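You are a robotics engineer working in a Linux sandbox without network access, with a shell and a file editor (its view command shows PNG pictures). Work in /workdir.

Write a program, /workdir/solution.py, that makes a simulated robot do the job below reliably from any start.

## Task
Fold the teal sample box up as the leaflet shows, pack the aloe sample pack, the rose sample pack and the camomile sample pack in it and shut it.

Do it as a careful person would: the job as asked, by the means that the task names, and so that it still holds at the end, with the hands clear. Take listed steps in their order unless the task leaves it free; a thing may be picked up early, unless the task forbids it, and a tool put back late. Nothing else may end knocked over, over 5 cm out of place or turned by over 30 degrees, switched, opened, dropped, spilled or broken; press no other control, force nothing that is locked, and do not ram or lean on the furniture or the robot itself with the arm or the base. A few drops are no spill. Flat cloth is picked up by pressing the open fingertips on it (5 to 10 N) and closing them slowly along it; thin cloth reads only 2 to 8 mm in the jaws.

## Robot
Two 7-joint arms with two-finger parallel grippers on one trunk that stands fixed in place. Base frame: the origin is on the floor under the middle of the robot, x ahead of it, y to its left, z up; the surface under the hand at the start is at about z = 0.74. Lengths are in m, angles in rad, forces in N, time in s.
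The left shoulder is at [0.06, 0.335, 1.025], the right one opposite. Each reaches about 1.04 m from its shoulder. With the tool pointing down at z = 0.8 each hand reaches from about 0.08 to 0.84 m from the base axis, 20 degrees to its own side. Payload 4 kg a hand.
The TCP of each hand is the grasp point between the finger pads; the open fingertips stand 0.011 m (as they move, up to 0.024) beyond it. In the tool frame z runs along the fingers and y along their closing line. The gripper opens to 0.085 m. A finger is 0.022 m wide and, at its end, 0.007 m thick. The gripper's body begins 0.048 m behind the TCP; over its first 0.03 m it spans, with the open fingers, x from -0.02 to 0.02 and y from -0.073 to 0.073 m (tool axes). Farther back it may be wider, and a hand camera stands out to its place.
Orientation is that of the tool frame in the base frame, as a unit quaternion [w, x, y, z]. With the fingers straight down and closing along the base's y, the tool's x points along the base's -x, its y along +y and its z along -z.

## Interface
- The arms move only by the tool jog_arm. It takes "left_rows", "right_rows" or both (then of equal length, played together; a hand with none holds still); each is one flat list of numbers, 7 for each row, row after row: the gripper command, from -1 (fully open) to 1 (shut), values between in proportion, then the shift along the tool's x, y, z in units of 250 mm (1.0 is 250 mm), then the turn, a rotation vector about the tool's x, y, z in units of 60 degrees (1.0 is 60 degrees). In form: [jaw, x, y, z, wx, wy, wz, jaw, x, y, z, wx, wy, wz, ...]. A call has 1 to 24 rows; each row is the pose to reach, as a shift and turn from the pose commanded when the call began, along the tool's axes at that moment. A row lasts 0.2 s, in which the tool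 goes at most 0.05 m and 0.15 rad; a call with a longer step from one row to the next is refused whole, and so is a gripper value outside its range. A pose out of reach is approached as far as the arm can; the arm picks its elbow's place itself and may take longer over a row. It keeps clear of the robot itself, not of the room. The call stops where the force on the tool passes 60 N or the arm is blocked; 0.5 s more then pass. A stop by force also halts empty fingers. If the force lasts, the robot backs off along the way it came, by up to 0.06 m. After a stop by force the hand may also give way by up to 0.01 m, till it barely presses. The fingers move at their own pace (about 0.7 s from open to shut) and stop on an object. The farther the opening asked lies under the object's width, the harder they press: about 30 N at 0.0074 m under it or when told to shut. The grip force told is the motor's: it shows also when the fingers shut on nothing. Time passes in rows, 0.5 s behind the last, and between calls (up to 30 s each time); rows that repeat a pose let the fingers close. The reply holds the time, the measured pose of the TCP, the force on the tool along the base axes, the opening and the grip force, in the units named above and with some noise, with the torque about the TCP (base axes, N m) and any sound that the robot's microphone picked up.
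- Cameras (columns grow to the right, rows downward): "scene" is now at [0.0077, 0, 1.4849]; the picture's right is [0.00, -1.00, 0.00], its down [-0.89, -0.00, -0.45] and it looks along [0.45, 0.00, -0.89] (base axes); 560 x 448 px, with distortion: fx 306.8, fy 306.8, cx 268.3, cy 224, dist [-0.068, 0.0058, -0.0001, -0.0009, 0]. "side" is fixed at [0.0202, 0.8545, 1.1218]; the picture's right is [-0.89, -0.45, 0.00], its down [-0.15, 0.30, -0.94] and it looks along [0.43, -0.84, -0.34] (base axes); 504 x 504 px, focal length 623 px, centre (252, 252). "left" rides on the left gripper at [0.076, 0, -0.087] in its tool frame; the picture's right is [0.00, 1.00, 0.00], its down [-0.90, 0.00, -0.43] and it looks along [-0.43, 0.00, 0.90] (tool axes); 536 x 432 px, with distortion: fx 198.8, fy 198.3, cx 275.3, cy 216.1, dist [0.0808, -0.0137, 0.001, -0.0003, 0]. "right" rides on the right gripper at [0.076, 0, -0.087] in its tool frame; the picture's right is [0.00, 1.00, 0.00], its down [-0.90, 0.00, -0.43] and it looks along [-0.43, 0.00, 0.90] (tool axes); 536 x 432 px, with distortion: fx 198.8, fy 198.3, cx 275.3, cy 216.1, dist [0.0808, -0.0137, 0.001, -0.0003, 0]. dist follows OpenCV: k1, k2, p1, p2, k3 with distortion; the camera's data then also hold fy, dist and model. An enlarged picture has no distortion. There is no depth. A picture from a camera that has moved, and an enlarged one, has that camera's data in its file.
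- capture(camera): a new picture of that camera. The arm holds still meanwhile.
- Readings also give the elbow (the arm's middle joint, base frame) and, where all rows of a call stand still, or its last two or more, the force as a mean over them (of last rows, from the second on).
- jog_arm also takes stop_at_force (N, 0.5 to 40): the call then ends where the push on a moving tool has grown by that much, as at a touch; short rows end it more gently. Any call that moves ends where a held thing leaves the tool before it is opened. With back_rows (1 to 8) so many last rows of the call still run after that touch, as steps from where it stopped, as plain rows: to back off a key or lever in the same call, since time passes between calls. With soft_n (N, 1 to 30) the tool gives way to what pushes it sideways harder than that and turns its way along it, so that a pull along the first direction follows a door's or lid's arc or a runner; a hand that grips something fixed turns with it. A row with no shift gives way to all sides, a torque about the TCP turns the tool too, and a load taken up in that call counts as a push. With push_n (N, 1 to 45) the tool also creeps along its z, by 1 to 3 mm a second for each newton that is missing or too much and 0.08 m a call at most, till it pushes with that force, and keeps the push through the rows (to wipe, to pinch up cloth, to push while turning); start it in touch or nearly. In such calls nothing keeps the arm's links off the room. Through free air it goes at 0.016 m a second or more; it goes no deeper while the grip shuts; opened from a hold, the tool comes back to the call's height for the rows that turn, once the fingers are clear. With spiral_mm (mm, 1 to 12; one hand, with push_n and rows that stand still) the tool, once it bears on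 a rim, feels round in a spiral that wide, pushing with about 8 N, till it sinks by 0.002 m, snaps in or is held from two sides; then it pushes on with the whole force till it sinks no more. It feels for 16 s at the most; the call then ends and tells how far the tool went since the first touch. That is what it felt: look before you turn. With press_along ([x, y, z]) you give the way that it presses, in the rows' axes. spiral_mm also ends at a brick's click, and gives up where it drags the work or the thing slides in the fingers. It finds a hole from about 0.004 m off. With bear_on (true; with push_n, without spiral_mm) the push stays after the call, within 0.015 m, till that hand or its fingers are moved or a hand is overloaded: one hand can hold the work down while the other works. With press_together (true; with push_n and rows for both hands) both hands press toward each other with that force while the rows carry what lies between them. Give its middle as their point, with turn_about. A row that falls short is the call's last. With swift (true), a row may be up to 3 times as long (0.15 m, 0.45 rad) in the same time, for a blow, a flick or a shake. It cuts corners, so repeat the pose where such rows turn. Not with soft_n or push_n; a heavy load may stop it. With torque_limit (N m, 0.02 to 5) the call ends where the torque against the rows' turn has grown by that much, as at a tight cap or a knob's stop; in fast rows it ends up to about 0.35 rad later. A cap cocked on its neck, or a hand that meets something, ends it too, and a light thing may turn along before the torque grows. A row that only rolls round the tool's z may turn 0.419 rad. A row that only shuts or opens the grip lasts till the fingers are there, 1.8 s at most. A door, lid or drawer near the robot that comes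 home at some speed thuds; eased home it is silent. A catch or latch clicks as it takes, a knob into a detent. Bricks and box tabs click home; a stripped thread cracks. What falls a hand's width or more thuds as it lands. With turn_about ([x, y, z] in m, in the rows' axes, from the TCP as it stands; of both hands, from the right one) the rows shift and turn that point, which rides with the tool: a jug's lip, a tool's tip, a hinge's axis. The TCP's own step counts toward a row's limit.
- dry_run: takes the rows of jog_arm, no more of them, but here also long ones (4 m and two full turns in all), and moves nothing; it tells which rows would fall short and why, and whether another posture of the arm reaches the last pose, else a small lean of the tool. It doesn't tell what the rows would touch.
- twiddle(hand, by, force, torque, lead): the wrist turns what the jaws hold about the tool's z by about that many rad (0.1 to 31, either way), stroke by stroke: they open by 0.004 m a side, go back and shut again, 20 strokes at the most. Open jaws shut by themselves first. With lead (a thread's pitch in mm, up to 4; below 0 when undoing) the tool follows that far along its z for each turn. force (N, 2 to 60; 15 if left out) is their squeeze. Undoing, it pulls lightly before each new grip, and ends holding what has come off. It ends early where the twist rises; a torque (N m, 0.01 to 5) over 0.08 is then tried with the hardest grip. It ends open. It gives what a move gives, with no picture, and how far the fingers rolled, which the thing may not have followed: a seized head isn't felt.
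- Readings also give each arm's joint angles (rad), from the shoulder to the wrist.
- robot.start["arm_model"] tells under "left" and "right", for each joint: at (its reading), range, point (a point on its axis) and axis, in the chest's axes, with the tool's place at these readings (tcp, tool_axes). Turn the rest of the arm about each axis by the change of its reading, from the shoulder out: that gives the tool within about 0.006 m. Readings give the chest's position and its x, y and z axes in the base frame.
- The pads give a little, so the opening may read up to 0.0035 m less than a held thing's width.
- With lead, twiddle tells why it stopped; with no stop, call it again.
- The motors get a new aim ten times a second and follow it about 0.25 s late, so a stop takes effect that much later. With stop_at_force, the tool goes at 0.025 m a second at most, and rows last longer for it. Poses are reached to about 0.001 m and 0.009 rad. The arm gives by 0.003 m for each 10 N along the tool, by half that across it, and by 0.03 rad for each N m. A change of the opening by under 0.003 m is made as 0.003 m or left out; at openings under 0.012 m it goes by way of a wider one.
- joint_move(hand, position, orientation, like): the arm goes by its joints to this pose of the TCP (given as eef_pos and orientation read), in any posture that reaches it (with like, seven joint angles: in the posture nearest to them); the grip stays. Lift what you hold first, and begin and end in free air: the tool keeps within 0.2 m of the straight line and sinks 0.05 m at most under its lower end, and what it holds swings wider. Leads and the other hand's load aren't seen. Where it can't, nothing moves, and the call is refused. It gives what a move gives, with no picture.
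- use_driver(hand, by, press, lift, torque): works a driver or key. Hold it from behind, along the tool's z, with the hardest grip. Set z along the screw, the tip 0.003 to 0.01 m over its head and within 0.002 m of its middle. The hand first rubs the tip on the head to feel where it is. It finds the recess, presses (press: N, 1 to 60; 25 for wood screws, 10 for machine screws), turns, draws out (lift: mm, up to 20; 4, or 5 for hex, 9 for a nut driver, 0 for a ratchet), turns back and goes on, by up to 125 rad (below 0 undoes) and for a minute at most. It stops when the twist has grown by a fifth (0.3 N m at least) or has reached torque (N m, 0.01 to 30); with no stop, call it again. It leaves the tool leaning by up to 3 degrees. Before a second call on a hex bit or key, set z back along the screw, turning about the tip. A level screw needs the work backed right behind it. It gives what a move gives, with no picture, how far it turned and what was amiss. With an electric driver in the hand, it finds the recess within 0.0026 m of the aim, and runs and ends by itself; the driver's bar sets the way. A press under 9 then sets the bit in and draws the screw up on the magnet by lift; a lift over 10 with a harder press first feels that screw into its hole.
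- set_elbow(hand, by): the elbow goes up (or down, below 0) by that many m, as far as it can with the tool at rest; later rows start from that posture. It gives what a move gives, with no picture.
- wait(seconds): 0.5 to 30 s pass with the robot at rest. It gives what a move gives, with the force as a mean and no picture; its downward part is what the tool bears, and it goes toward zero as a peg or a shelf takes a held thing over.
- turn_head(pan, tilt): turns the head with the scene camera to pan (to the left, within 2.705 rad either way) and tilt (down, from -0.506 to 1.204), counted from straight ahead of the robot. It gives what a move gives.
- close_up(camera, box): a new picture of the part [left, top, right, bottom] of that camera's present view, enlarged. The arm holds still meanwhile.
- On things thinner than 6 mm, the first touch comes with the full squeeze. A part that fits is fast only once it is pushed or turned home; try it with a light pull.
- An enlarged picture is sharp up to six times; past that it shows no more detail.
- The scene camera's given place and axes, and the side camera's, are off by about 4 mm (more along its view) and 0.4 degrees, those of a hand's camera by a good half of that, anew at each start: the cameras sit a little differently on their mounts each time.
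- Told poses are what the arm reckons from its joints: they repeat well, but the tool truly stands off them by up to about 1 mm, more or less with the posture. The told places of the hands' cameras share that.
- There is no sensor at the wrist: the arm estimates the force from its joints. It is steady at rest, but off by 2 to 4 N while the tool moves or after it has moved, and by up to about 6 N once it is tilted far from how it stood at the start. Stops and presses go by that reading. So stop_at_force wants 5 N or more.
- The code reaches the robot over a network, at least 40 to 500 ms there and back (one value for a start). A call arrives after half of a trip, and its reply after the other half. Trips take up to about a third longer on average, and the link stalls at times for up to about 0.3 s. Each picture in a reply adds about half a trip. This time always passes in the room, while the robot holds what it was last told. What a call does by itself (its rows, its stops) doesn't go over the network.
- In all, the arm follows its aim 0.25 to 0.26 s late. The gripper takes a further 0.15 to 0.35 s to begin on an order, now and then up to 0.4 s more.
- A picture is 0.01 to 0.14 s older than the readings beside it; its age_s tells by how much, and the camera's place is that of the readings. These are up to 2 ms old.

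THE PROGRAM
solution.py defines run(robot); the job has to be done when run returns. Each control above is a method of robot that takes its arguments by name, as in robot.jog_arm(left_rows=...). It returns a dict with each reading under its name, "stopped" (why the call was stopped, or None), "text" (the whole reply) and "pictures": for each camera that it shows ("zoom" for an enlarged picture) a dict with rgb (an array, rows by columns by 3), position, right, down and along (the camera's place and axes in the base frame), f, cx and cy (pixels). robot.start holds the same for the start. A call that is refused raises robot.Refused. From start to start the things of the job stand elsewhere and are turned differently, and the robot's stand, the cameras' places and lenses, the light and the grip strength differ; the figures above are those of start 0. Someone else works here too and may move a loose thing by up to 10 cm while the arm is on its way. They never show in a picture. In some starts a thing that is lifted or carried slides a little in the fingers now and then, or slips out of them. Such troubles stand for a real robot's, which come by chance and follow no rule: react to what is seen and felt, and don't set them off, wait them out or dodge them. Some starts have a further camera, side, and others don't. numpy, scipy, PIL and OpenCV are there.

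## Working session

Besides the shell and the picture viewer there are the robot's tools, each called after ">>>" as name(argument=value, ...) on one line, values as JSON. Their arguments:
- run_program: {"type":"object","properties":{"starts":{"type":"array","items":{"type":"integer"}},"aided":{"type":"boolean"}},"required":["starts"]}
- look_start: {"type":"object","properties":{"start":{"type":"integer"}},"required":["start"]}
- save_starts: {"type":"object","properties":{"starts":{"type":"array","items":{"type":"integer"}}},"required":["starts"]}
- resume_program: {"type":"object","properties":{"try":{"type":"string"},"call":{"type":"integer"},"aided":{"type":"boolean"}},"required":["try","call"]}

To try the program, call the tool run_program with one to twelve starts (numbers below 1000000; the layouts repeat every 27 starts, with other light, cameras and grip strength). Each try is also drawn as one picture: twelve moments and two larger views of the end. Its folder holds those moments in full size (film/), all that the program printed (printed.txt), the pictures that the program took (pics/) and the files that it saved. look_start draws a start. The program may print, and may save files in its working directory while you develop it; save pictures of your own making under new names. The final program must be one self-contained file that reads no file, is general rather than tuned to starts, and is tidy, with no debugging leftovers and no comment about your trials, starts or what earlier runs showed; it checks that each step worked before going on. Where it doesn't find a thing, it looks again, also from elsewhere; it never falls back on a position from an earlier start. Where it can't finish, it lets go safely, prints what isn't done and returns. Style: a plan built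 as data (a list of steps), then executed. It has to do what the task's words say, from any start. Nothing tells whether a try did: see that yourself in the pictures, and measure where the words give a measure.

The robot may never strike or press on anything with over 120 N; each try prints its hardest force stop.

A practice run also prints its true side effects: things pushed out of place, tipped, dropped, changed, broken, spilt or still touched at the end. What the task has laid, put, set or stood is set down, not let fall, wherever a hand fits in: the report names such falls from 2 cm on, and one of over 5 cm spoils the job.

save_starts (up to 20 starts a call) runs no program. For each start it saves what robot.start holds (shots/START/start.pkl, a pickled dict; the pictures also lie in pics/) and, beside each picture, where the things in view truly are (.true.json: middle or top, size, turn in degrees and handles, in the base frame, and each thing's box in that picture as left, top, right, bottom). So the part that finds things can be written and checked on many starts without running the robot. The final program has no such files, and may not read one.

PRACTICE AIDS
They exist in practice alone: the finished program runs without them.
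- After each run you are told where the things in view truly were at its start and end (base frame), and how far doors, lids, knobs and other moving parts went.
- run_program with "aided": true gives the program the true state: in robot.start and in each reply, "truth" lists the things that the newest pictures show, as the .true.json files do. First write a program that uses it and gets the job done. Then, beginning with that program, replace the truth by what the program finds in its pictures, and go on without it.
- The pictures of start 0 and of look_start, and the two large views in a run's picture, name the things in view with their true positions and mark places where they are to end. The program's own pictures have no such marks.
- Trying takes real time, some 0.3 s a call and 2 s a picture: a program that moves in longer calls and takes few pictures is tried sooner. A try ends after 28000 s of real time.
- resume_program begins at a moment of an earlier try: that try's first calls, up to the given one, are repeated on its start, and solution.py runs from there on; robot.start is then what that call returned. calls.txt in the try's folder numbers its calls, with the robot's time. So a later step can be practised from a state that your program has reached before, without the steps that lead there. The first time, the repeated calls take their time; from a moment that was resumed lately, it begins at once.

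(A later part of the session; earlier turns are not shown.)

```bash
cd /workdir && cat src/g_hold.py src/h_fold.py
```

```text
# ---------------------------------------------------------------- holding and moving the box

DOWN = (0, 0, -1)
GRIPS = {
    "near wall": pinch(facing(90, 0, -10), (-SIDE_X, 0, 12)),
    "far wall": pinch(facing(-90, 0, 30), (SIDE_X, 40, 16)),
    "front wall": pinch(facing(0), (0, -83, 14), 10),
    "near wall's front end": pinch(facing(90, 0, -50), (-SIDE_X, -35, 30)),
}
ASIDE = {"left": tips(facing(0, 0, 25), (20, 190, 110)), "right": tips(facing(90, 0, -25), (-20, -215, 110))}


def room_pose(c, x, y, z, turn):
    return c.to_box(Pose(np.array([x, y, z], float), turn, 85))


def in_reach(c, hand, turn, point, span=(340, 660)):
    """The turn, leant as far as needed to keep the wrist within that span from the shoulder at the point."""
    reach = (c.room_point(point - 334 * turn[:, 2]) - SHOULDERS[hand]) * (1, 1, 0) @ rz(c.card["yaw"])
    length = np.linalg.norm(reach)
    return spin(np.cross((0, 0, 1), unit(reach)), np.degrees((np.clip(length, *span) - length) / 300)) @ turn


def shut_on_card(c, hand, what):
    c.go(**{hand: [c.aim(hand).opened(0)] * 3})
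    if not 1.2 < c.gap(hand) < 13:
        raise Failed(f"the {hand} hand has not got the {what}")


def take_hold(c, hand, what, jaw=40):
    """Pinches a wall from above, unless the hand has it already."""
    if c.holds[hand] == what and c.gap(hand) > 1.2:
        return
    release(c, hand)
    grip = GRIPS[what].opened(jaw)
    c.approach(**{hand: [grip.shifted(z=70)]})
    c.go(step=20, **{hand: [grip.shifted(z=55), grip]})
    c.holds[hand] = what
    shut_on_card(c, hand, what)


def hold_down(c, hand, turn, x, y, depth):
    """Pins the floor to the bench with shut fingers; depth is how far the arm is made to give."""
    release(c, hand)
    touch = poke(turn, (x, y, 2 * HALF), DOWN)
    c.approach(**{hand: [touch.shifted(z=80)]})
    c.go(**{hand: [touch.shifted(z=z) for z in (45, 15, 6, 0, -depth / 2, -depth)]})
    c.holds[hand] = "floor"
    if c.look() > 15:
        raise Failed("the box has been moved")


def release(c, hand):
    if c.holds[hand]:
        pose = c.aim(hand) if c.holds[hand] == "floor" else c.aim(hand).opened(36)
        c.go(**{hand: [pose, pose, pose.shifted(z=30), pose.shifted(z=95)]})
        c.holds[hand] = None


def stand_aside(c, *hands):
    """Takes free hands, which are above the walls, out of the head's view of the box's floor."""
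    c.go(**{hand: [ASIDE[hand]] for hand in hands})


def carry(c, hand, x, y):
    """Slides the box, held by a wall, to a place in the room."""
    shift = rz(-c.card["yaw"]) @ (x - c.card["x"], y - c.card["y"], 0)
    if np.linalg.norm(shift) > 10:
        grip = c.aim(hand)
        c.go(step=12, **{hand: [grip.shifted(z=2), grip.shifted(*shift).shifted(z=2), grip.shifted(*shift)]})
        c.card.update(x=x, y=y)
        c.look()


def working_y(c, x, lanes):
    """The y at which the box suits both arms and leaves the lanes (half width, length) before it free of packs."""
    needs = [pack.outline[:, 1].max() + length for pack in c.packs.values() for half, length in lanes
             if pack.outline[:, 0].min() < x + half and pack.outline[:, 0].max() > x - half]
    return min(max([120] + needs), 260)


# ---------------------------------------------------------------- finding things

def find_packs(c):
    middle = c.room_point((0, -280, 0))
    view = c.close_up(middle + np.array([(x, y, 0) for x in (-230, 230) for y in (-200, 200)]), 10)
    for name in PACK_HUES:
        pack = find_pack(view, name, middle, 330)
        if pack:
            c.packs[name] = pack


def survey(c, attempt):
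    """Finds the blank. Two opposite views from the left hand fix its place, and that trues up the head's camera."""
    c.note(c.robot.turn_head(pan=(0.15, 0.4, -0.15, 0.15)[attempt], tilt=1.05), [])
    c.card = search_card(c.capture("scene"), dict(c.card, x=480, y=100, yaw=0), 320, range(-60, 61, 2))
    x, y = c.card["x"], c.card["y"]
    c.travel("right", room_pose(c, 420, -300, 290, facing(90)))
    c.travel("left", room_pose(c, x, y + 210, 290, facing(-105)))
    views = []
    for way in ([room_pose(c, x + 20, y + 210, 190, facing(-105))],
                [room_pose(c, x, y + 100, 190, facing(-15)), room_pose(c, x - 30, y - 30, 190, facing(75))]):
        c.go(left=way)
        views.append(c.capture("left"))
    c.go(left=[room_pose(c, x, y + 330, 190, facing(0, 0, 15))], right=[room_pose(c, x - 30, y - 210, 190, facing(90, 0, -20))])
    views += [c.capture("right"), c.close_up(corners(c.card), 30)]
    c.mounts.update({camera: np.zeros(6) for camera in c.mounts})
    card, share = fit_card(views, c.card, dict.fromkeys(PLACE, 50), (18, 10, 5, 2), calibrate=True)
    if share < 0.65:
        raise Failed("the pictures do not agree on a flat blank")
    c.card, c.bench_edge = card, find_bench_edge(views[:3], card)
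    find_packs(c)


def surveyed(c):
    return c.bench_edge is not None


# ---------------------------------------------------------------- the side walls

BLANK_X, OVERHANG = 150.5, 12.0
DRAG_TURNS = {"left": facing(0, 0, 15), "right": facing(90, 0, -20)}
DRAG_SPOTS = {"left": np.array([20, 215, 2 * HALF]), "right": np.array([20, -35, 2 * HALF])}


def overhang(c):
    x, angle = c.bench_edge
    return -(c.room_point((-BLANK_X, 0, 0)) - (x, 0, 0)) @ (cos(angle), sin(angle), 0)


def dragging(c, hand, height):
    return poke(in_reach(c, hand, DRAG_TURNS[hand], DRAG_SPOTS[hand]), DRAG_SPOTS[hand], DOWN).shifted(z=height)


def stroke(way, depth):
    """Comes down on the first pose, follows the way pressing by that depth, and lifts off at its end."""
    return ([way[0].shifted(z=z) for z in (12, 4, 0, -depth)] + [pose.shifted(z=-depth) for pose in way]
            + [way[-1].shifted(z=z) for z in (-depth, -depth / 2, 0, 12)])


def drag(c, x, y, yaw, slack):
    """Strokes the blank along under both hands' fingertips. The hand that goes farther presses harder."""
    for _ in range(6):
        first, goal = np.array([c.card[key] for key in PLACE]), np.array([x, y, yaw])
        if (abs(goal - first) < slack * np.array([1, 4, 1.5])).all():
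            return
        ways = {hand: [] for hand in HANDS}
        for place in np.linspace(first, goal + np.clip((goal - first) / 3, -2, 2), 5):
            c.card.update(zip(PLACE, place))
            for hand in HANDS:
                ways[hand].append(c.to_room(dragging(c, hand, 0)))
        leader = max(HANDS, key=lambda hand: np.linalg.norm(ways[hand][-1].tcp - ways[hand][0].tcp))
        c.card.update(zip(PLACE, first + 0.75 * (goal - first)))
        c.go(step=15, **{hand: stroke(list(map(c.to_box, ways[hand])), 9 if hand == leader else 3.5) for hand in HANDS})
        c.look()


def slide_to_edge(c, attempt):
    """Squares the blank to the bench with its near side just over the edge, where a finger gets under it."""
    c.approach(**{hand: [dragging(c, hand, 70), dragging(c, hand, 30)] for hand in HANDS})
    edge, yaw = c.bench_edge
    y = working_y(c, edge + BLANK_X - OVERHANG, ((110, 240), (160, 165)))
    x, aside = edge + (BLANK_X - OVERHANG - y * sin(yaw)) / cos(yaw), max(y, c.card["y"])
    drag(c, c.card["x"], aside, c.card["yaw"], 6)
    drag(c, x, aside, yaw, 20)
    drag(c, x, y, yaw, 1.6)
    c.go(**{hand: [c.aim(hand).shifted(z=70)] for hand in HANDS})


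def at_edge(c):
    c.look()
    return abs(overhang(c) - OVERHANG) < 3 and abs(c.card["yaw"] - c.bench_edge[1]) < 4


def side_face(turn, s, angle):
    point = (s * (SIDE_X + 40 * cos(angle) + HALF * sin(angle)), 0, HALF + 40 * sin(angle) - HALF * cos(angle))
    return poke(turn, point, (-s * sin(angle), 0, cos(angle)))


def crease_side(c, hand, turn, side, first, attempt):
    """Presses a side far past upright and holds it there, so that it springs back to upright."""
    last = 159 + 2 * attempt
    angles = ramp(10, (first, 140)) + ramp(4, (144, last)) + [last] * 32 + ramp(6, (150, 70))
    way = [side_face(turn, SIDES[side], angle) for angle in angles]
    c.go(**{hand: way + [way[-1].shifted(z=60)]})
    c.expect({f"{side} side": 86, f"{side} front ear": -20, f"{side} back ear": -20})


def raise_near_side(c, attempt):
    def hook(x, z, lean=15, gap=85):
        return finger(facing(90, -lean), (x, 0, z), gap, -1)

    flat = c.card["near side"] < 35
    if flat and abs(overhang(c) - OVERHANG) > 3:
        release(c, "left")
        slide_to_edge(c, attempt)
    stand_aside(c, "right")
    hold_down(c, "left", facing(0, 10, 10), 60, 0, 12)
    if flat:
        if abs(overhang(c) - OVERHANG) > 4:
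            raise Failed("the blank no longer lies at the bench's edge")
        c.go(right=[hook(-154, 90), hook(-154, 15), hook(-153.5, 5), hook(-151.5, -5), hook(-149, -15)])
        c.go(step=5, right=[hook(9 - SIDE_X - 49 * cos(a), 49 * sin(a) - 15) for a in ramp(11, (0, 50))]
             + [hook(-112, 28, 10, 50), hook(-96, 33, 10, 35), hook(-88, 33, 10, 35)])
        c.go(right=[hook(-135, 33, 10, 35), hook(-135, 70, 10, 35)])
        c.expect({"near side": 55})
    turn = facing(90, -12)
    c.approach(right=[tips(turn, (-165, 0, 70))])
    c.go(right=[tips(turn, (-165, 0, 20))])
    crease_side(c, "right", turn, "near", 50, attempt)
    stand_aside(c, "right")


def raise_far_side(c, attempt):
    """The right hand tilts the blank up and sets the far side's edge down on the left hand's slanted fingers."""
    def wedge(x, z):
        return tips(facing(0, 15), (x, 0, z), 0, (-11, 0, 0))

    def brace(gap, z, lean=0):
        return finger(facing(90, -lean), (-103.5, 0, z), gap, -1)

    release(c, "left")
    c.go(left=[wedge(156, 80)])
    take_hold(c, "right", "near wall")
    c.look()
    c.go(left=[wedge(156, 30), wedge(156, 8)])
    if c.card["far side"] < 25:
        tilts = [c.aim("right").turned(rx(-a), (0, 300, 0)) for a in range(9)]
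        c.go(right=tilts[::2])
        c.go(step=5, left=[wedge(142, 8)])
        c.go(right=tilts[::-1], left=[wedge(x, 8) for x in ramp(9, (142, 140))])
    c.holds["right"] = None
    c.go(right=[brace(*values) for values in ramp(14, (8, 60), (13, 6), (0, 8)) + [(60, 6, 8)]])
    c.go(step=5, left=[wedge(136, 8)])
    c.go(right=[brace(60, *values) for values in ramp(4, (6, 3), (8, 0)) + ramp(4, (-1, -12), (0, 0))],
         left=[wedge(x, 8) for x in ramp(8, (136, 128))])
    c.go(step=3, left=[wedge(SIDE_X + 49 * cos(a) - 15, 49 * sin(a) - 16) for a in ramp(6, (30, 55))])
    c.expect({"far side": 62})
    c.look()
    if c.measure("far side", 0, 100) > 45:
        crease_side(c, "left", facing(0), "far", 80, attempt)
    else:
        c.go(left=[wedge(150, 30), wedge(150, 90)])
    c.go(right=[brace(60, 14), brace(60, 14).shifted(-15), brace(60, 100).shifted(-15)])
    stand_aside(c, *HANDS)


def side_stands(c, side):
    name = f"{side} side"
    c.look()
    if c.card[name] < 45 or c.measure(name, 0 if side == "near" else 45, 115) < 45:
        return False
    flare = c.measure(f"{side} {'front' if side == 'near' else 'back'} ear", -45, 0)
    c.expect({f"{side} front ear": flare, f"{side} back ear": flare})
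    c.look()
    return c.measure(name, 45, 115) > 77


# ---------------------------------------------------------------- the ears

def fold_ear(c, attempt, side, end):
    s, name = SIDES[side], f"{side} {end} ear"
    if end == "front":
        hand, toward, turn, last, dwell = "right", -1, facing(90, 0, -12), 155 + 8 * attempt, 5
        if c.holds["left"] != "floor":
            hold_down(c, "left", facing(0, 5, 25), 10, 60, 8)
    else:
        hand, toward, last, dwell = "left", 1, 168 + 7 * attempt, 15 + 10 * attempt
        turn = in_reach(c, hand, facing(0, 0, 20), np.array([s * 150, 100, 22]), (262, 700))
        take_hold(c, "right", "front wall")

    def behind(angle):
        push, along = np.array([-s * cos(angle), -toward * sin(angle), 0]), np.array([-s * sin(angle), toward * cos(angle), 0])
        return tips(turn, (s * SIDE_X, toward * EAR_Y, 22) + 41 * along - push * (HALF + 11 * abs(push @ turn[:, :2]).sum()))

    first = -65
    angles = ramp(20, (first, last)) + [last] * dwell + ramp(8, (last, 50))
    c.go(**{hand: [behind(first).shifted(z=65)] + [behind(a) for a in angles] + [behind(50).shifted(z=65)]})
    c.expect({name: 80 if end == "front" else 95})
    stand_aside(c, hand)


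def ear_stays(c, side, end):
    c.look()
    return c.measure(f"{side} {end} ear", -40, 130) > (68 if end == "front" else 89)


# ---------------------------------------------------------------- the front wall

def on_inner_wall(front, top, inner, distance):
    """A point on the inner wall's outer face, this far from its hinge, at these three fold angles."""
    angles, lengths = np.cumsum([front, top, inner]), np.array([48.9, 6.8, distance])
    return (0, FRONT_Y - lengths @ cos(angles) - HALF * sin(angles[2]), HALF + lengths @ sin(angles) - HALF * cos(angles[2]))


def raise_front_wall(c):
    """The left hand tilts the box, the right gets under the front strip, raises it and rolls its end over."""
    def under(point, depth=0):
        return tips(facing(90, 0, -40), point, 0, (11, 0, -depth))

    def roll(front, top, inner, azimuth=0, lean=0, distance=28):
        angle = front + top + inner
        return poke(facing(azimuth, 0, -lean), on_inner_wall(front, top, inner, distance), (0, sin(angle), cos(angle)))

    tilts = [c.aim("left").turned(rx(-a), (0, 339, 0)) for a in ramp(6, (5, -0.3))]
    c.go(left=tilts[::-1], right=[under((0, -207, 110))])
    c.go(right=[under((0, y, 36)) for y in ramp(6, (-207, -180))])
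    c.go(left=tilts, right=[under(on_inner_wall(a, 5, 4, 47), 15) for a in ramp(8, (26, 45))])
    c.go(right=[roll(a, 6, 5, azimuth, lean, 32) for a, azimuth, lean in ramp(12, (50, 92), (90, 0), (40, 30))])
    c.go(right=[roll(92, top, inner, 0, lean) for top, inner, lean in ramp(10, (10, 55), (6, 15), (30, 0))]
         + [roll(91, top, 15) for top in (60, 70, 80, 90)] + [roll(90, 90, inner) for inner in (22, 28, 40, 52, 64, 64, 64, 64)])
    c.go(step=15, right=[c.aim("right").shifted(0, y, z) for y, z in ((-8, 30), (-45, 62), (-90, 80))])
    c.expect({"front wall": 50, "wall top": 52, "inner wall": 11, "near front ear": 87, "far front ear": 87})


def stand_front_wall(c, attempt):
    take_hold(c, "left", "far wall", 45)
    x = max(c.card["x"], 430)
    carry(c, "left", x, max(c.card["y"], working_y(c, x, ((110, 240), (160, 120)))))
    raise_front_wall(c)


def front_wall_raised(c):
    raised = c.measure("front wall", 0, 100) > 22
    c.look()
    return raised


def tuck_inner_wall(c, attempt):
    """One finger stands the front wall up while the other turns the inner wall down inside it."""
    def astride(y, z, lean, gap):
        return finger(facing(0, 0, -lean), (0, y, z), gap, 1)

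    def turning(slope):
        part = (21 - slope) / 111
        lean, width = 39 * (1 - part), 8.3 + 27 * cos(slope) - HALF * sin(slope)
        height = 50.4 + 27 * sin(slope) + HALF * cos(slope) - width * sin(lean) / cos(lean)
        return astride(-83 - 2 * part, height, lean, width / cos(lean))

    take_hold(c, "left", "far wall", 45)
    c.clicks = 0
    c.go(right=[astride(-165, 110, 58, 42), astride(-150, 45, 58, 42)])
    c.go(step=8, right=[astride(-118, 28, 58, 42), astride(-95, 35, 58, 42), astride(-83, 36, 52, 42)])
    c.go(right=[turning(slope) for slope in ramp(22, (21, -75))])
    c.go(step=6, right=[astride(-88, 22, 0, 29)] * 2 + [astride(-88, 8, 0, 29)])
    squeeze = astride(-86, 7, 0, 10).opened(0)
    c.go(right=[astride(-87, 8, 0, gap) for gap in (26, 23, 20, 17)] + [squeeze] * 6)
    c.holds["right"] = "front wall"
    for _ in range(6):
        if c.gap("right") < 10.2:
            break
        c.go(right=[squeeze.shifted(0, -3, 3)] * 4 + [squeeze.turned(rx(a), (0, -87, 7)) for a in (3, 5, 5, 5)]
             + [squeeze.shifted(0, -4)] * 4 + [squeeze] * 2)
    if c.gap("right") > 11:
        release(c, "right")


def inner_wall_tucked(c):
    return c.holds["right"] == "front wall" and 6 < c.gap("right") < 11


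def seat_tabs(c, attempt):
    """Presses on the wall's top, harder each time, till both tabs have clicked into the floor."""
    release(c, "right")
    for x, depth in ((0, 12), (0, 18), (-50, 15), (30, 22), (-50, 22)):
        above = tips(facing(0), (x, -82, 64))
        c.go(right=[above.shifted(z=20), above, above])
        c.go(step=4, right=[above.shifted(z=-12 - depth)] * 2 + [above])
        if c.clicks >= 2:
            break
    c.expect(dict.fromkeys(["front wall", "wall top", "inner wall", "near side", "far side",
                            "near front ear", "far front ear"], 90), locked=True)
    release(c, "left")
    c.go(left=[tips(facing(0, 0, 20), (0, 150, 120))])


def tabs_seated(c):
    stands = c.clicks >= 2 or c.measure("front wall", 30, 100) > 84
    if stands:
        c.expect({"front wall": 90}, locked=True)
    return stands


def make_room(c, attempt):
    """Draws the box towards the packs, so that the left arm has room beyond the lid."""
    find_packs(c)
    take_hold(c, "right", "front wall")
    carry(c, "right", c.card["x"], min(c.card["y"], working_y(c, c.card["x"], ((140, 135),))))


def front_wall_held(c):
    return c.holds["right"] == "front wall" and 6 < c.gap("right") < 11
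```

```bash
cd /workdir && cat src/i_lid.py; cat src/a_head.py src/b_card.py
```

```text
# ---------------------------------------------------------------- the back wall, the wings and the flap

LEVEL = facing(0, 0, 90)
LID_SLOPE = 36


def with_lid(pose, back, tilt=0.0):
    """A pose given on the flat blank, carried along as the back wall folds and the box tilts on its front edge."""
    return pose.turned(rx(back), (0, BACK_Y, HALF)).turned(rx(tilt), (0, -88, 0))


def swing_lid_up(c, hold):
    """Tilts the box till the flap is in the air, takes it, and folds the back wall up while the box comes down."""
    take_hold(c, "right", "front wall")
    wall, back = c.aim("right"), c.card["back wall"] - 3
    tilt = max(0, 25 - back)
    c.go(left=[tips(facing(0, 0, 45), (0, 360, 270), 85)])
    c.go(right=[with_lid(wall, 0, a) for a in ramp(8, (0, tilt))], left=[with_lid(hold.opened(85).backed(55), back, tilt)])
    c.go(step=15, left=[with_lid(hold.opened(85), back, tilt)])
    try:
        shut_on_card(c, "left", "flap")
    except Failed:
        c.go(left=[c.aim("left").opened(85)] * 2 + [c.aim("left").opened(85).backed(60)])
        c.go(right=[with_lid(wall, 0, a) for a in ramp(8, (tilt, 0))])
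        raise
    c.go(right=[with_lid(wall, 0, a) for a in ramp(12, (tilt, 0))],
         left=[with_lid(hold, b, a) for b, a in ramp(12, (back, 55), (tilt, 0))])
    c.go(left=[with_lid(hold, b) for b in ramp(9, (55, 98)) + [98] * 12])


def raise_back_wall(c, attempt):
    hold = pinch(LEVEL, (0, 312, HALF))
    swing_lid_up(c, hold)
    c.go(left=[with_lid(hold, b) for b in ramp(10, (98, 46))])
    free = with_lid(hold, 46).opened(70)
    c.go(left=[free] * 3 + [free.backed(65)])
    c.expect({"back wall": LID_SLOPE})


def back_wall_raised(c):
    raised = c.measure("back wall", 0, 70) > 15
    c.look()
    return raised


def twist_wing(c, attempt, side):
    """Takes a wing from its front edge and turns it up about its crease."""
    s, back = SIDES[side], c.card["back wall"]
    take_hold(c, "right", "front wall")
    wall, tilt = c.aim("right"), max(0, LID_SLOPE - 6 - back)
    hold, first = pinch(facing(90 - 90 * s, 0, 90), (s * 126, 264, HALF)), c.card[f"{side} wing"]

    def twisted(pose, angle):
        return with_lid(pose.turned(ry(-s * angle), (s * WING_X, 0, HALF)), back, tilt)

    c.go(left=[with_lid(tips(facing(-90, 0, 80), (s * 60, 375, 30), 70), back, tilt),
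               twisted(hold.opened(70).backed(85), first)])
    if tilt:
        c.go(right=[with_lid(wall, 0, a) for a in ramp(8, (0, tilt))])
    c.go(step=15, left=[twisted(hold.opened(70), first)] + [twisted(hold, first)] * 3)
    c.go(left=[twisted(hold, a) for a in ramp(15, (first, 110)) + [110] * 8 + ramp(8, (110, 62))])
    c.go(left=[twisted(hold.opened(25), 62)] * 2 + [twisted(hold.opened(25).backed(96), 62)])
    if tilt:
        c.go(right=[with_lid(wall, 0, a) for a in ramp(8, (tilt, 0))])
    c.expect({f"{side} wing": 60})


def wing_raised(c, side):
    return c.measure(f"{side} wing", 0, 120) > 40


def crease_wing(c, attempt, side):
    """One finger holds the lid on the bench while the other lays the wing right over, so that it stays upright."""
    s, back = SIDES[side], c.card["back wall"] + 4

    def astride(x, z, lean=None):
        turn = facing(-90, -s * (lean or heading(x - 40, z - 4)))
        return finger(turn, (s * x, 235, z), min(85, np.hypot(x - 40, z - 4)), -s)

    def laying(angle, lean=None):
        return astride(WING_X + 31 * cos(angle) + HALF * sin(angle), HALF + 31 * sin(angle) - HALF * cos(angle), lean)

    def riding(b):
        return astride(124, 22).shifted(0, 158 * (cos(b) - 1), 158 * sin(b))

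    take_hold(c, "right", "front wall")
    last = 173 + 3 * attempt
    c.go(left=[riding(back).shifted(z=80)] + [riding(b) for b in ramp(10, (back, 0))])
    c.go(left=[laying(a) for a in ramp(8, (60, 120))]
         + [laying(a, 28) for a in ramp(6, (128, last)) + [last] * (18 + 12 * attempt) + ramp(3, (160, 120))]
         + [laying(a) for a in ramp(4, (105, 60))] + [riding(0), riding(0).shifted(z=90)])
    c.expect({f"{side} wing": 92, "back wall": 1})


def wing_stands(c, side):
    c.measure("back wall", 0, 30)
    c.look()
    return c.measure(f"{side} wing", 40, 125) > 83


def fold_flap(c, attempt):
    hold = pinch(LEVEL, (0, 316, HALF))

    def bent(angle):
        return hold.turned(rx(angle), (0, FLAP_Y, HALF))

    swing_lid_up(c, bent(c.card["flap"]))
    c.go(left=[with_lid(bent(a), b) for a, b in ramp(14, (c.card["flap"], 97), (98, 30)) + [(97, 30)] * 6
               + ramp(6, (90, 48), (32, LID_SLOPE))])
    free = c.aim("left").opened(40)
    c.go(left=[free, free, free.backed(60), tips(facing(0, 0, 50), (0, 360, 220))])
    c.expect({"back wall": LID_SLOPE, "flap": 50})


def flap_folded(c):
    return back_wall_raised(c) and c.measure("flap", 0, 100) > 30

"""Folds the teal sample box as the leaflet shows, packs the three sample packs and shuts it.

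Lengths are in mm and angles in degrees. The room frame is the robot's base frame with z = 0 on the bench.
The box frame has its origin under the middle of the box's floor, X towards the far side wall, Y towards the lid.
"""
import re
from collections import namedtuple
from functools import partial

import cv2
import numpy as np
from scipy.optimize import least_squares
from scipy.spatial.transform import Rotation

BENCH = np.array([0.0, 0.0, 740.0])
HANDS = ("left", "right")
SHOULDERS = {"left": np.array([60.0, 335.0, 285.0]), "right": np.array([60.0, -335.0, 285.0])}
SIDES = {"near": -1, "far": 1}


class Failed(Exception):
    """A step did not do what it should."""


def sin(a):
    return np.sin(np.radians(a))


def cos(a):
    return np.cos(np.radians(a))


def heading(x, y):
    return float(np.degrees(np.arctan2(y, x)))


def spin(axis, a):
    return cv2.Rodrigues(np.radians(a) * np.array(axis, float))[0]


def rx(a):
    return spin((1, 0, 0), a)


def ry(a):
    return spin((0, 1, 0), a)


def rz(a):
    return spin((0, 0, 1), a)


def unit(v):
    return v / np.maximum(np.linalg.norm(v, axis=-1, keepdims=True), 1e-9)


def in_room(position):
    return np.array(position, float) * 1000 - BENCH


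# ---------------------------------------------------------------- the card

HALF = 1.5
SIDE_X, EAR_Y, WING_X = 101.6, 83.2, 97.0
FRONT_Y, BACK_Y, LID_Y, FLAP_Y = -86.4, 86.6, 135.8, 298.8
SLOT_X, SLOT_Y = 56.0, -79.6
WALL, LID = LID_Y - BACK_Y, FLAP_Y - LID_Y

Panel = namedtuple("Panel", "parent outline normals cuts")


def panel(parent, outline, cuts):
    """A convex panel of the flat blank. Its last edge is its hinge; cuts lists the edges that are cut."""
    outline = np.array([(x, y, HALF) for x, y in outline])
    normals = unit(np.cross(np.roll(outline, -1, 0) - outline, (0, 0, 1)))
    return Panel(parent, outline, normals * np.sign((outline[0] - outline.mean(0)) @ normals[0]), cuts)


def strip(parent, y0, y1, x0, x1, cuts=(0, 2)):
    return panel(parent, [(x0, y0), (x1, y1), (-x1, y1), (-x0, y0)], cuts)


def blank():
    panels = {
        "floor": strip(None, FRONT_Y, BACK_Y, SIDE_X, SIDE_X, ()),
        "front wall": strip("floor", FRONT_Y, -135.3, 102, 102),
        "wall top": strip("front wall", -135.3, -142.1, 99, 99),
        "inner wall": strip("wall top", -142.1, -189, 99, 96, (0, 1, 2)),
        "back wall": strip("floor", BACK_Y, LID_Y, 102, 102),
        "lid": strip("back wall", LID_Y, FLAP_Y, WING_X, WING_X, ()),
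        "flap": strip("lid", FLAP_Y, 339, 92, 80.5, (0, 1, 2)),
    }
    for side, s in SIDES.items():
        for name, parent, outline, cuts in (
                ("side", "floor", [(SIDE_X, -EAR_Y), (150.5, -EAR_Y), (150.5, EAR_Y), (SIDE_X, EAR_Y)], (1,)),
                ("front ear", side + " side",
                 [(148.5, -EAR_Y), (148.5, -123), (138.5, -143), (104.5, -143), (104.5, -EAR_Y)], range(4)),
                ("back ear", side + " side",
                 [(148.5, EAR_Y), (148.5, 120), (138.5, 140), (104.5, 140), (104.5, EAR_Y)], range(4)),
                ("wing", "lid", [(WING_X, 291), (137.5, 276), (137.5, 186), (129, 168), (117, 153), (107, 145),
                                 (WING_X, 141.5)], range(6))):
            panels[f"{side} {name}"] = panel(parent, [(s * x, y) for x, y in outline], cuts)
    return panels


PANELS = blank()
PLACE = ("x", "y", "yaw")


def panel_poses(card):
    """Turn and shift of each panel. card holds the box's place (PLACE) and each panel's fold angle."""
    poses = {"floor": (rz(card["yaw"]), np.array([card["x"], card["y"], 0.0]))}
    for name, p in PANELS.items():
        if p.parent:
            turn, shift = poses[p.parent]
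            dx, dy, _ = p.normals[-1]
            fold = spin((-dy, dx, 0), card[name])
            poses[name] = (turn @ fold, turn @ (p.outline[0] - fold @ p.outline[0]) + shift)
    return poses


def carried_by(name):
    """A panel and all that fold with it."""
    return [name] + [n for child, p in PANELS.items() if p.parent == name for n in carried_by(child)]


def cast(poses, eye, rays):
    """How far each ray from the eye goes till it meets one of these panels, and whether it sees teal there."""
    depth, teal = np.full(len(rays), np.inf), np.zeros(len(rays), bool)
    for name, (turn, shift) in poses.items():
        p = PANELS[name]
        normals = np.vstack([p.normals, (0, 0, 1), (0, 0, -1)])
        room = np.r_[(p.outline * p.normals).sum(1), 2 * HALF, 0] - normals @ ((eye - shift) @ turn)
        slope = normals @ turn.T @ rays.T + 1e-12
        reach = room[:, None] / slope
        entries = np.where(slope < 0, reach, -np.inf)
        entry = entries.max(0)
        hit = (entry < np.where(slope > 0, reach, np.inf).min(0)) & (entry < depth)
        depth[hit], teal[hit] = entry[hit], ~np.isin(entries[:, hit].argmax(0), list(p.cuts))
        if name == "floor":
            x, y, _ = ((eye - shift + rays[hit] * entry[hit, None]) @ turn).T
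            teal[hit] = (abs(abs(x) - SLOT_X) > 18) | (abs(y - SLOT_Y) > 2.1)
    return depth, teal


Marks = namedtuple("Marks", "panel point along outward")


def select(marks, keep):
    return Marks(*(column[keep] for column in marks))


def placed(poses, panels, points):
    turns, shifts = (np.array(column)[panels] for column in zip(*poses.values()))
    return np.einsum("nij,nj->ni", turns, points) + shifts


def borders(card, view, spacing=5):
    """Points on the panels' edges at which this view should show the teal ending."""
    poses, eye, rows = panel_poses(card), view.eye(), []
    for index, (name, (turn, shift)) in enumerate(poses.items()):
        p, local_eye = PANELS[name], (eye - shift) @ turn
        face = np.array([0, 0, HALF * np.sign(local_eye[2] - HALF)])
        for k, (a, b) in enumerate(zip(p.outline, np.roll(p.outline, -1, 0))):
            sight, count = unit(local_eye - (a + b) / 2), int(np.linalg.norm(b - a) / spacing)
            bare = k in p.cuts and sight @ p.normals[k] > 0.5
            if abs(sight[2]) > 0.08:
                rows += [(index, a + (b - a) * (i + 0.5) / count + face, unit(b - a), p.normals[k], bare)
                         for i in range(count)]
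    *marks, bare = (np.array(column) for column in zip(*rows))
    marks = Marks(*marks)
    points = placed(poses, marks.panel, marks.point)
    along, outward = (placed(poses, marks.panel, marks.point + v) - points for v in (marks.along, marks.outward))
    across = unit(np.cross(along, points - eye))
    across *= np.sign((across * outward).sum(1))[:, None]
    within, beside, beyond = (cast(poses, eye, unit(points + offset - eye))[0] - np.linalg.norm(points - eye, axis=1)
                              for offset in (-outward, 2.5 * across, 6 * across))
    shown, alone = (within > -2) & (beside > -2), np.isinf(beside) & np.isinf(beyond)
    return select(marks, shown & (alone | bare & (view.grain(points) < 1.3)) & view.shows(points))
```

```bash
cd /workdir && cat dev/lg.sh dev/sum.sh; cat dev/hook.py; dev/lg.sh 037_start133 21 22
```

```text
#!/bin/bash
# lg.sh run [from to]: compact log
sed -n "/^== ${2:-[0-9]*} /,/^== ${3:-99} /p" /workdir/runs/$1*/log.txt | sed 's/ q\[[^]]*\]//g; s/  */ /g; s/\[ /[/g' | cut -c1-${W:-200}
#!/bin/bash
# short summary of runs: sum.sh 034
for d in /workdir/runs/$1_*; do echo "#### $(basename $d)"; python3 - $d <<'P'
import sys,re
o=''
for l in open(sys.argv[1]+'/log.txt'):
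    l=l.rstrip()
    if l.startswith('=='): m=re.match(r'== (\d+).*t (\d+)$',l); o+=f' [{m[1]}]'
    elif l.startswith(' measure'):
        m=re.match(r' measure#(\d+) (.*) (\S+) true (\S+)',l); nm=''.join(w[0] for w in m[2].split())
        bad=m[4]!='None' and abs(float(m[3])-float(m[4]))>3.5
        o+=f' {nm}{float(m[3]):.0f}'+(f'(#{m[1]} TRUE {m[4]})' if bad else '')
    elif l.startswith(' look'):
        m=re.search(r'#(\d+).*off (\S+) \[(.*?)\](?: err \[(.*?)\] (\S+))?',l)
        e=max(abs(float(x)) for x in m[4].split()) if m[4] else 0
        if e>2.5 or ',' in m[3]: o+=f' <look#{m[1]} off {m[2]} {m[3]} err {e}>'
    elif 'left the tool' in l and l.startswith('   >>') and 'heard' not in l: o+=' ~'
    elif l=="   >> ['heard: click, click']": o+=' cc'
    elif l.startswith(('!!','   >>','   REF')): o+='\n  '+l.strip()[:170]+'\n'
print(o.replace('\n\n','\n'))
P
done

# ---- dev harness
import pickle,json,os
np.set_printoptions(precision=1,suppress=True,linewidth=200)
LOG=open('log.txt','w')
def log(*a): print(*a,file=LOG,flush=True)
_print=print
def print(*a,**k):
    _print(*a,**k)
    if 'file' not in k: _print('!!',*a,file=LOG,flush=True)
def tname(n):
    n=n.replace('teal sample box','').replace(' sample pack','').strip() or 'box'
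    return n.replace('left','near').replace('right','far').replace('lid wing','wing').replace('lid flap','flap')
class Spy:
    def __init__(s,r): s.r=r; s.start=r.start; s.Refused=r.Refused; s.n=CALL0; s.T={}; s.seen={}; s.pic=0; s.t=0
    def __getattr__(s,name):
        def f(**k):
            s.n+=1
            try: rep=getattr(s.r,name)(**k)
            except s.Refused as e: log('   REFUSED',name,e); raise
            s.t=rep.get('clock',s.t)
            if rep.get('truth') and rep.get('pictures'): s.seen={tname(t['name']):t for t in rep['truth']}; s.T.update(s.seen)
            if name in('jog_arm','joint_move','wait'):
                ex=[l for l in rep['text'].split('\n') if l and 'joints allow' not in l and not l.startswith(('clock','left_','right_','chest','head','hardest','stops so'))]
                if ex: log('   >>',ex)
            return rep
        return f
_go,_look,_measure,_fit,_fp=Cell.go,Cell.look,Cell.measure,fit_card,find_pack
SH=[];VIEWS=[]
def fit_card(views,card,*a,**k):
    r=_fit(views,card,*a,**k); SH.append(round(float(r[1]),2)); return r
def find_pack(view,name,*a,**k):
    p=_fp(view,name,*a,**k); t=CELL.robot.T.get(name,{})
    log('   pack',name,view.camera,None if p is None else (p.centre,round(p.heading),np.linalg.norm(np.diff(p.outline[:3],axis=0),axis=1)),'true',t.get('centre'),t.get('yaw')); return p
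def go(c,step=45,wary=False,**w):
    try: _go(c,step,wary,**w)
    finally: log(f'  go#{c.robot.n} t{c.robot.t:.0f}',' | '.join(f"{h[0]} {c.to_box(Pose(*tool_pose(c.readings,h),0)).tcp} F{c.force(h).round().astype(int)} g{c.gap(h):.1f}/{c.readings[h+'_grip_force']:.0f}"+(f" q{np.array(c.readings[h+'_joint angles'])}" if h in w else '') for h in HANDS))
def tr(c):
    S=c.robot.seen; o=''
    if 'box' in S: o+=f"err {np.array([c.card['x'],c.card['y']])-in_room(S['box']['centre'])[:2]} {c.card['yaw']-S['box']['yaw']:.1f} "
    return o+', '.join(f"{n} {c.card[n]:.0f}/{t['now']:.0f}" for n,t in S.items() if 'now' in t and n in c.card and (n in c.springy or abs(t['now']-c.card[n])>5))
def look(c):
    SH.clear(); r=None
    try: r=_look(c); return r
    finally: log(f' look#{c.robot.n}',np.array([c.card[k] for k in PLACE]),'off',r and round(r,1),SH,tr(c))
def measure(c,name,*a):
    r=_measure(c,name,*a); VIEWS[-1]['measure']=(name,*a); log(f' measure#{c.robot.n}',name,r,'true',c.robot.seen.get(name,{}).get('now')); return r
_view=Cell.view
def view(c,camera,picture):
    v=_view(c,camera,picture)
    if hasattr(c,'card'):
        cv2.imwrite(f'v{c.robot.n:03d}.jpg',picture['rgb'][...,::-1],[cv2.IMWRITE_JPEG_QUALITY,95,cv2.IMWRITE_JPEG_SAMPLING_FACTOR,0x111111])
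        VIEWS.append(dict(n=c.robot.n,camera=camera,pic={k:x for k,x in picture.items() if k!='rgb'},mounts=dict(c.mounts),body=v.body,card=dict(c.card),springy=set(c.springy),truth=c.robot.seen))
    return v
Cell.go,Cell.look,Cell.measure,Cell.view=go,look,measure,view
def state(c):
    return json.dumps(dict(card=c.card,mounts=c.mounts,springy=sorted(c.springy),holds=c.holds,bench_edge=c.bench_edge,packs=c.packs,aims=c.aims,clicks=c.clicks),default=lambda x:x.tolist())
def run(robot):
    global CELL
    robot=Spy(robot)
    if STATE:
        robot.start={**robot.start,**robot.wait(seconds=0.5),**robot.capture(camera='scene'),**MODEL}
    c=CELL=Cell(robot)
    if STATE:
        s=json.loads(STATE); c.card,c.holds,c.bench_edge,c.clicks,c.springy=s['card'],s['holds'],s['bench_edge'],s['clicks'],set(s['springy'])
        c.mounts.update({k:np.array(v) for k,v in s['mounts'].items()}); c.packs={k:Pack(*map(np.array,v)) for k,v in s['packs'].items()}; c.aims={k:Pose(np.array(a),np.array(b),j) for k,(a,b,j) in s['aims'].items()}
    try:
        for i,step in list(enumerate(PLAN))[FIRST:LAST]:
            log(f'== {i} {step.title} call {robot.n} t {robot.t:.0f}'); open('states.txt','a').write(f'{i} {robot.n} {state(c)}\n')
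            if not carry_out(c,step): let_go(c); print('NOT DONE',i,step.title); return
        open('states.txt','a').write(f'{i+1} {robot.n} {state(c)}\n'); print('done to',i)
    finally: pickle.dump(VIEWS,open('views.pkl','wb'))
== 21 shut the lid call 218 t 475
 go#219 t479 l [-5.4 377. 235.6] F[0 0 1] g0.0/30 | r [-101.5 -52.8 115.3] F[0 -1 1] g30.0/0
 look#220 [430.5 124.5 1.5] off 1.7 [0.92] err [1.5 1.5] 0.5 flap 49/48, near back ear 96/93, back wall 34/35, far back ear 95/93
 go#221 t481 l [-3.7 376.5 235.6] F[0 0 2] g0.0/30 | r [-101.7 -51.8 46.6] F[-1 -1 6] g30.0/0
 go#222 t483 l [-3.6 376.5 235.6] F[0 0 1] g0.0/29 | r [-101.9 -52.7 46.9] F[0 2 5] g2.8/32
 measure#223 back wall 34.0 true 34.7
 go#224 t486 l [-0.3 328.7 128.5] F[0 1 1] g0.0/30 | r [-101.9 -52.7 46.9] F[-1 -1 5] g2.8/32
 >> ['stopped in row 12 (left hand): the force on the tool passed its limit at 67 N (the readings are from after the stop); the commanded pose is now the measured one']
 go#225 t489 l [10. 239.6 147. ] F[-1 1 1] g9.2/0 | r [-106.7 -63.4 46.7] F[1 -2 2] g3.2/32
!! Could not shut the lid: stopped in row 12 (left hand): the force on the tool passed its limit at 67 N (the readings are from after the stop); the commanded pose is now the measured one
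 go#226 t492 l [8.2 305.4 200. ] F[-2 0 0] g26.7/0 | r [-106.5 -63.1 46.7] F[1 -1 1] g2.8/32
 go#227 t495 l [8.2 305.1 199.6] F[-2 0 1] g26.7/0 | r [-105.7 -116.6 201.7] F[-2 0 0] g20.9/0
 go#230 t505 l [8.1 325.5 270. ] F[0 1 0] g26.7/0 | r [-101.3 -52.4 115.4] F[-1 -1 2] g30.0/0
 look#231 [427.6 111.2 0.6] off 15.4 [0.96] err [1.6 1.2] 0.6 flap 49/48, near back ear 97/93, back wall 37/38, near wing 88/91
 go#232 t506 l [6.3 338.9 270.1] F[0 1 0] g26.7/0 | r [-101. -52.5 116. ] F[-1 1 0] g30.0/0
 look#233 [427.5 111.1 0.6] off 0.2 [0.97] err [1.5 1.1] 0.6 flap 49/48, near back ear 96/93, back wall 37/38, near wing 89/91
 go#234 t508 l [6.2 339. 270.1] F[1 1 1] g26.7/0 | r [-101.6 -51.7 46.4] F[-2 1 8] g29.5/0
 go#235 t510 l [6.2 338.9 270.1] F[1 1 1] g26.7/0 | r [-101.9 -52.6 46.2] F[0 0 6] g3.2/32
 measure#236 back wall 39.0 true 36.8
 go#237 t514 l [-0.1 317.9 143.8] F[1 1 3] g0.0/30 | r [-102. -52.7 46.2] F[0 0 6] g3.2/31
 go#239 t521 l [0.3 60.9 107.5] F[0 6 4] g0.0/30 | r [-101.1 -53.2 46.4] F[-1 -1 6] g3.2/32
 go#240 t525 l [-0.7 74.3 65.1] F[-3 2 3] g83.6/0 | r [-101.2 -52.9 46.3] F[0 -1 6] g2.8/32
 go#241 t527 l [-0.6 74.3 65.4] F[-2 1 3] g83.6/1 | r [-101.6 -163.3 115.9] F[-1 0 -1] g24.8/0
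 go#242 t530 l [0. 68.6 59.1] F[-1 1 5] g79.9/1 | r [-101.1 -162.7 115.6] F[-1 0 -1] g24.8/0
 go#243 t534 l [-0.1 68.6 58.6] F[-2 1 3] g79.9/0 | r [-0. -57.4 129.6] F[0 0 2] g67.2/1
 go#244 t540 l [0.1 69.6 58.6] F[-2 4 2] g80.4/2 | r [1. -65.8 89.3] F[0 -3 5] g40.0/1
 go#245 t543 l [0.4 63.7 53. ] F[0 2 1] g72.8/0 | r [0.7 -60. 81.5] F[0 -2 1] g43.3/1
 go#246 t545 l [0.4 63.7 52.9] F[0 2 1] g72.8/0 | r [0.2 -58.1 115.5] F[0 -1 0] g0.0/29
 go#247 t550 l [0.4 63.7 52.9] F[1 2 1] g72.8/0 | r [0.2 -58. 115.8] F[0 -1 -1] g0.0/30
 go#248 t551 l [-0.3 93.7 83.3] F[0 1 1] g72.8/0 | r [0.1 -58. 115.3] F[0 -1 -2] g0.0/30
 go#249 t553 l [0.1 238.4 167. ] F[2 1 0] g59.6/0 | r [0.4 -224.5 167.8] F[0 -1 2] g60.1/0
 look#251 [429.7 107.8 0.6] off 4.1 [0.94] err [0.7 -1.2] 0.6 flap 88/86, back wall 85/88, near back ear 90/89, far back ear 90/89, lid 93/94
 measure#252 lid 94.0 true 94.1
!! done to 21
```

```bash
cd /workdir; ls runs/037_start133*/ runs/037_start133*/film | head -40; for s in 1009 2047 30011 108 112; do dev/lg.sh 037_start$s 21 22 | sed -n '6,9p' | cut -c1-150; done; cat dev/mk.py dev/ed.py
```

```text
runs/037_start133/:
calls.txt
film
film.png
log.txt
pics
printed.txt
solution.py
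states.txt
v002.jpg
v006.jpg
v008.jpg
v010.jpg
v011.jpg
v012.jpg
v014.jpg
v016.jpg
v018.jpg
v020.jpg
v022.jpg
v025.jpg
v027.jpg
v032.jpg
v038.jpg
v039.jpg
v040.jpg
v041.jpg
v042.jpg
v046.jpg
v049.jpg
v058.jpg
v059.jpg
v066.jpg
v067.jpg
v068.jpg
v069.jpg
v070.jpg
v072.jpg
v074.jpg
v078.jpg
 measure#243 back wall 35.5 true 34.5
 go#244 t458 l [-0.3 325.7 133.2] F[2 0 -1] g0.0/22 | r [-101.9 -52.7 47. ] F[1 1 6] g3.1/23
 >> ['stopped in row 12 (left hand): the force on the tool passed its limit at 66 N (the readings are from after the stop); the commanded pose is now 
 go#245 t460 l [10. 232.9 151.8] F[2 3 1] g9.3/2 | r [-107.7 -64.1 46.8] F[1 -1 3] g2.8/23
 measure#220 back wall 35.0 true 34.9
 go#221 t475 l [-1.7 326.6 132. ] F[0 1 -1] g0.0/32 | r [-101.4 -53.2 46. ] F[0 1 4] g2.7/35
 >> ['stopped in row 12 (left hand): the force on the tool passed its limit at 66 N (the readings are from after the stop); the commanded pose is now 
 go#222 t478 l [9.2 235.6 150. ] F[1 3 1] g0.0/32 | r [-106.4 -65.5 46.1] F[1 -2 2] g2.7/35
 measure#253 back wall 35.5 true 34.6
 go#254 t526 l [1. 326.5 132.9] F[-3 2 0] g0.0/34 | r [-101. -53. 46.1] F[3 -1 7] g2.8/36
 >> ['stopped in row 12 (left hand): the force on the tool passed its limit at 69 N (the readings are from after the stop); the commanded pose is now 
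 go#255 t529 l [10.8 231.5 153. ] F[-1 1 2] g0.0/34 | r [-107.1 -66.2 46.2] F[2 -2 1] g2.8/36
 measure#246 back wall 36.5 true 35.3
 go#247 t591 l [0.9 323.8 136. ] F[-2 0 1] g0.0/17 | r [-101.9 -52.7 47.1] F[0 3 5] g3.2/16
 go#249 t599 l [0.3 61.1 107.2] F[-2 2 3] g0.0/17 | r [-100.9 -53.1 46.9] F[0 2 3] g3.2/16
 go#250 t602 l [0. 73.7 65.2] F[-2 0 2] g84.0/2 | r [-100.9 -53.1 46.8] F[0 2 2] g3.2/16
 measure#219 back wall 38.0 true 34.3
 go#220 t490 l [0.1 320.1 139.1] F[0 3 2] g0.0/29 | r [-101.6 -51.9 46.1] F[1 -3 3] g2.7/31
 go#222 t498 l [0.4 61.7 105.5] F[0 3 2] g0.0/29 | r [-101.7 -52.2 46.1] F[0 -4 0] g3.1/30
 go#223 t502 l [0.1 74.3 63.3] F[0 3 3] g84.0/1 | r [-101.6 -51.7 46. ] F[0 -2 -1] g2.7/31
#!/usr/bin/env python3
# mk.py final | mk.py LAST | mk.py LAST run FIRST   -> writes solution.py (dev harness unless final)
import sys,glob,pickle
src=''.join(open(f).read() for f in sorted(glob.glob('/workdir/src/[a-z]_*.py')))
a=sys.argv[1:]
if a[-1].endswith('.py'): src+=open(a.pop()).read()
if a[0]!='final':
    st,first,call,model=None,0,0,None
    if len(a)>1:
        first=int(a[2]); _,call,st=[l for l in open(f'/workdir/runs/{a[1]}/states.txt') if l.startswith(a[2]+' ')][0].split(' ',2); print('resume',a[1],'call',call)
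        s=pickle.load(open('/workdir/shots/0/start.pkl','rb')); model={k:s[k] for k in('arm_model',)}
    src+=f'\nSTATE={st!r}\nFIRST={first}\nLAST={a[0]}\nCALL0={call}\nMODEL={model!r}\n'+open('/workdir/dev/hook.py').read()
compile(src,'s','exec'); open('/workdir/solution.py','w').write(src)
def sub(f,a,b):
    import glob
    f=glob.glob('/workdir/src/'+f+'_*.py')[0] if len(f)==1 else f
    s=open(f).read(); assert s.count(a)==1,(f,a,s.count(a)); open(f,'w').write(s.replace(a,b))
def func(f,name,new):
    """replace a top-level def (or a method if name has a dot) by new text"""
    import glob,ast
    f=glob.glob('/workdir/src/'+f+'_*.py')[0]; s=open(f).read(); L=s.split('\n'); body=ast.parse(s).body
    for part in name.split('.'):
        node=[n for n in body if getattr(n,'name','')==part][0]; body=node.body
    a=min([node.lineno]+[d.lineno for d in node.decorator_list])-1; b=node.end_lineno
    if not new.strip():
        while b<len(L) and not L[b].strip(): b+=1
    L[a:b]=new.strip('\n').split('\n') if new.strip() else []
    open(f,'w').write('\n'.join(L))
```

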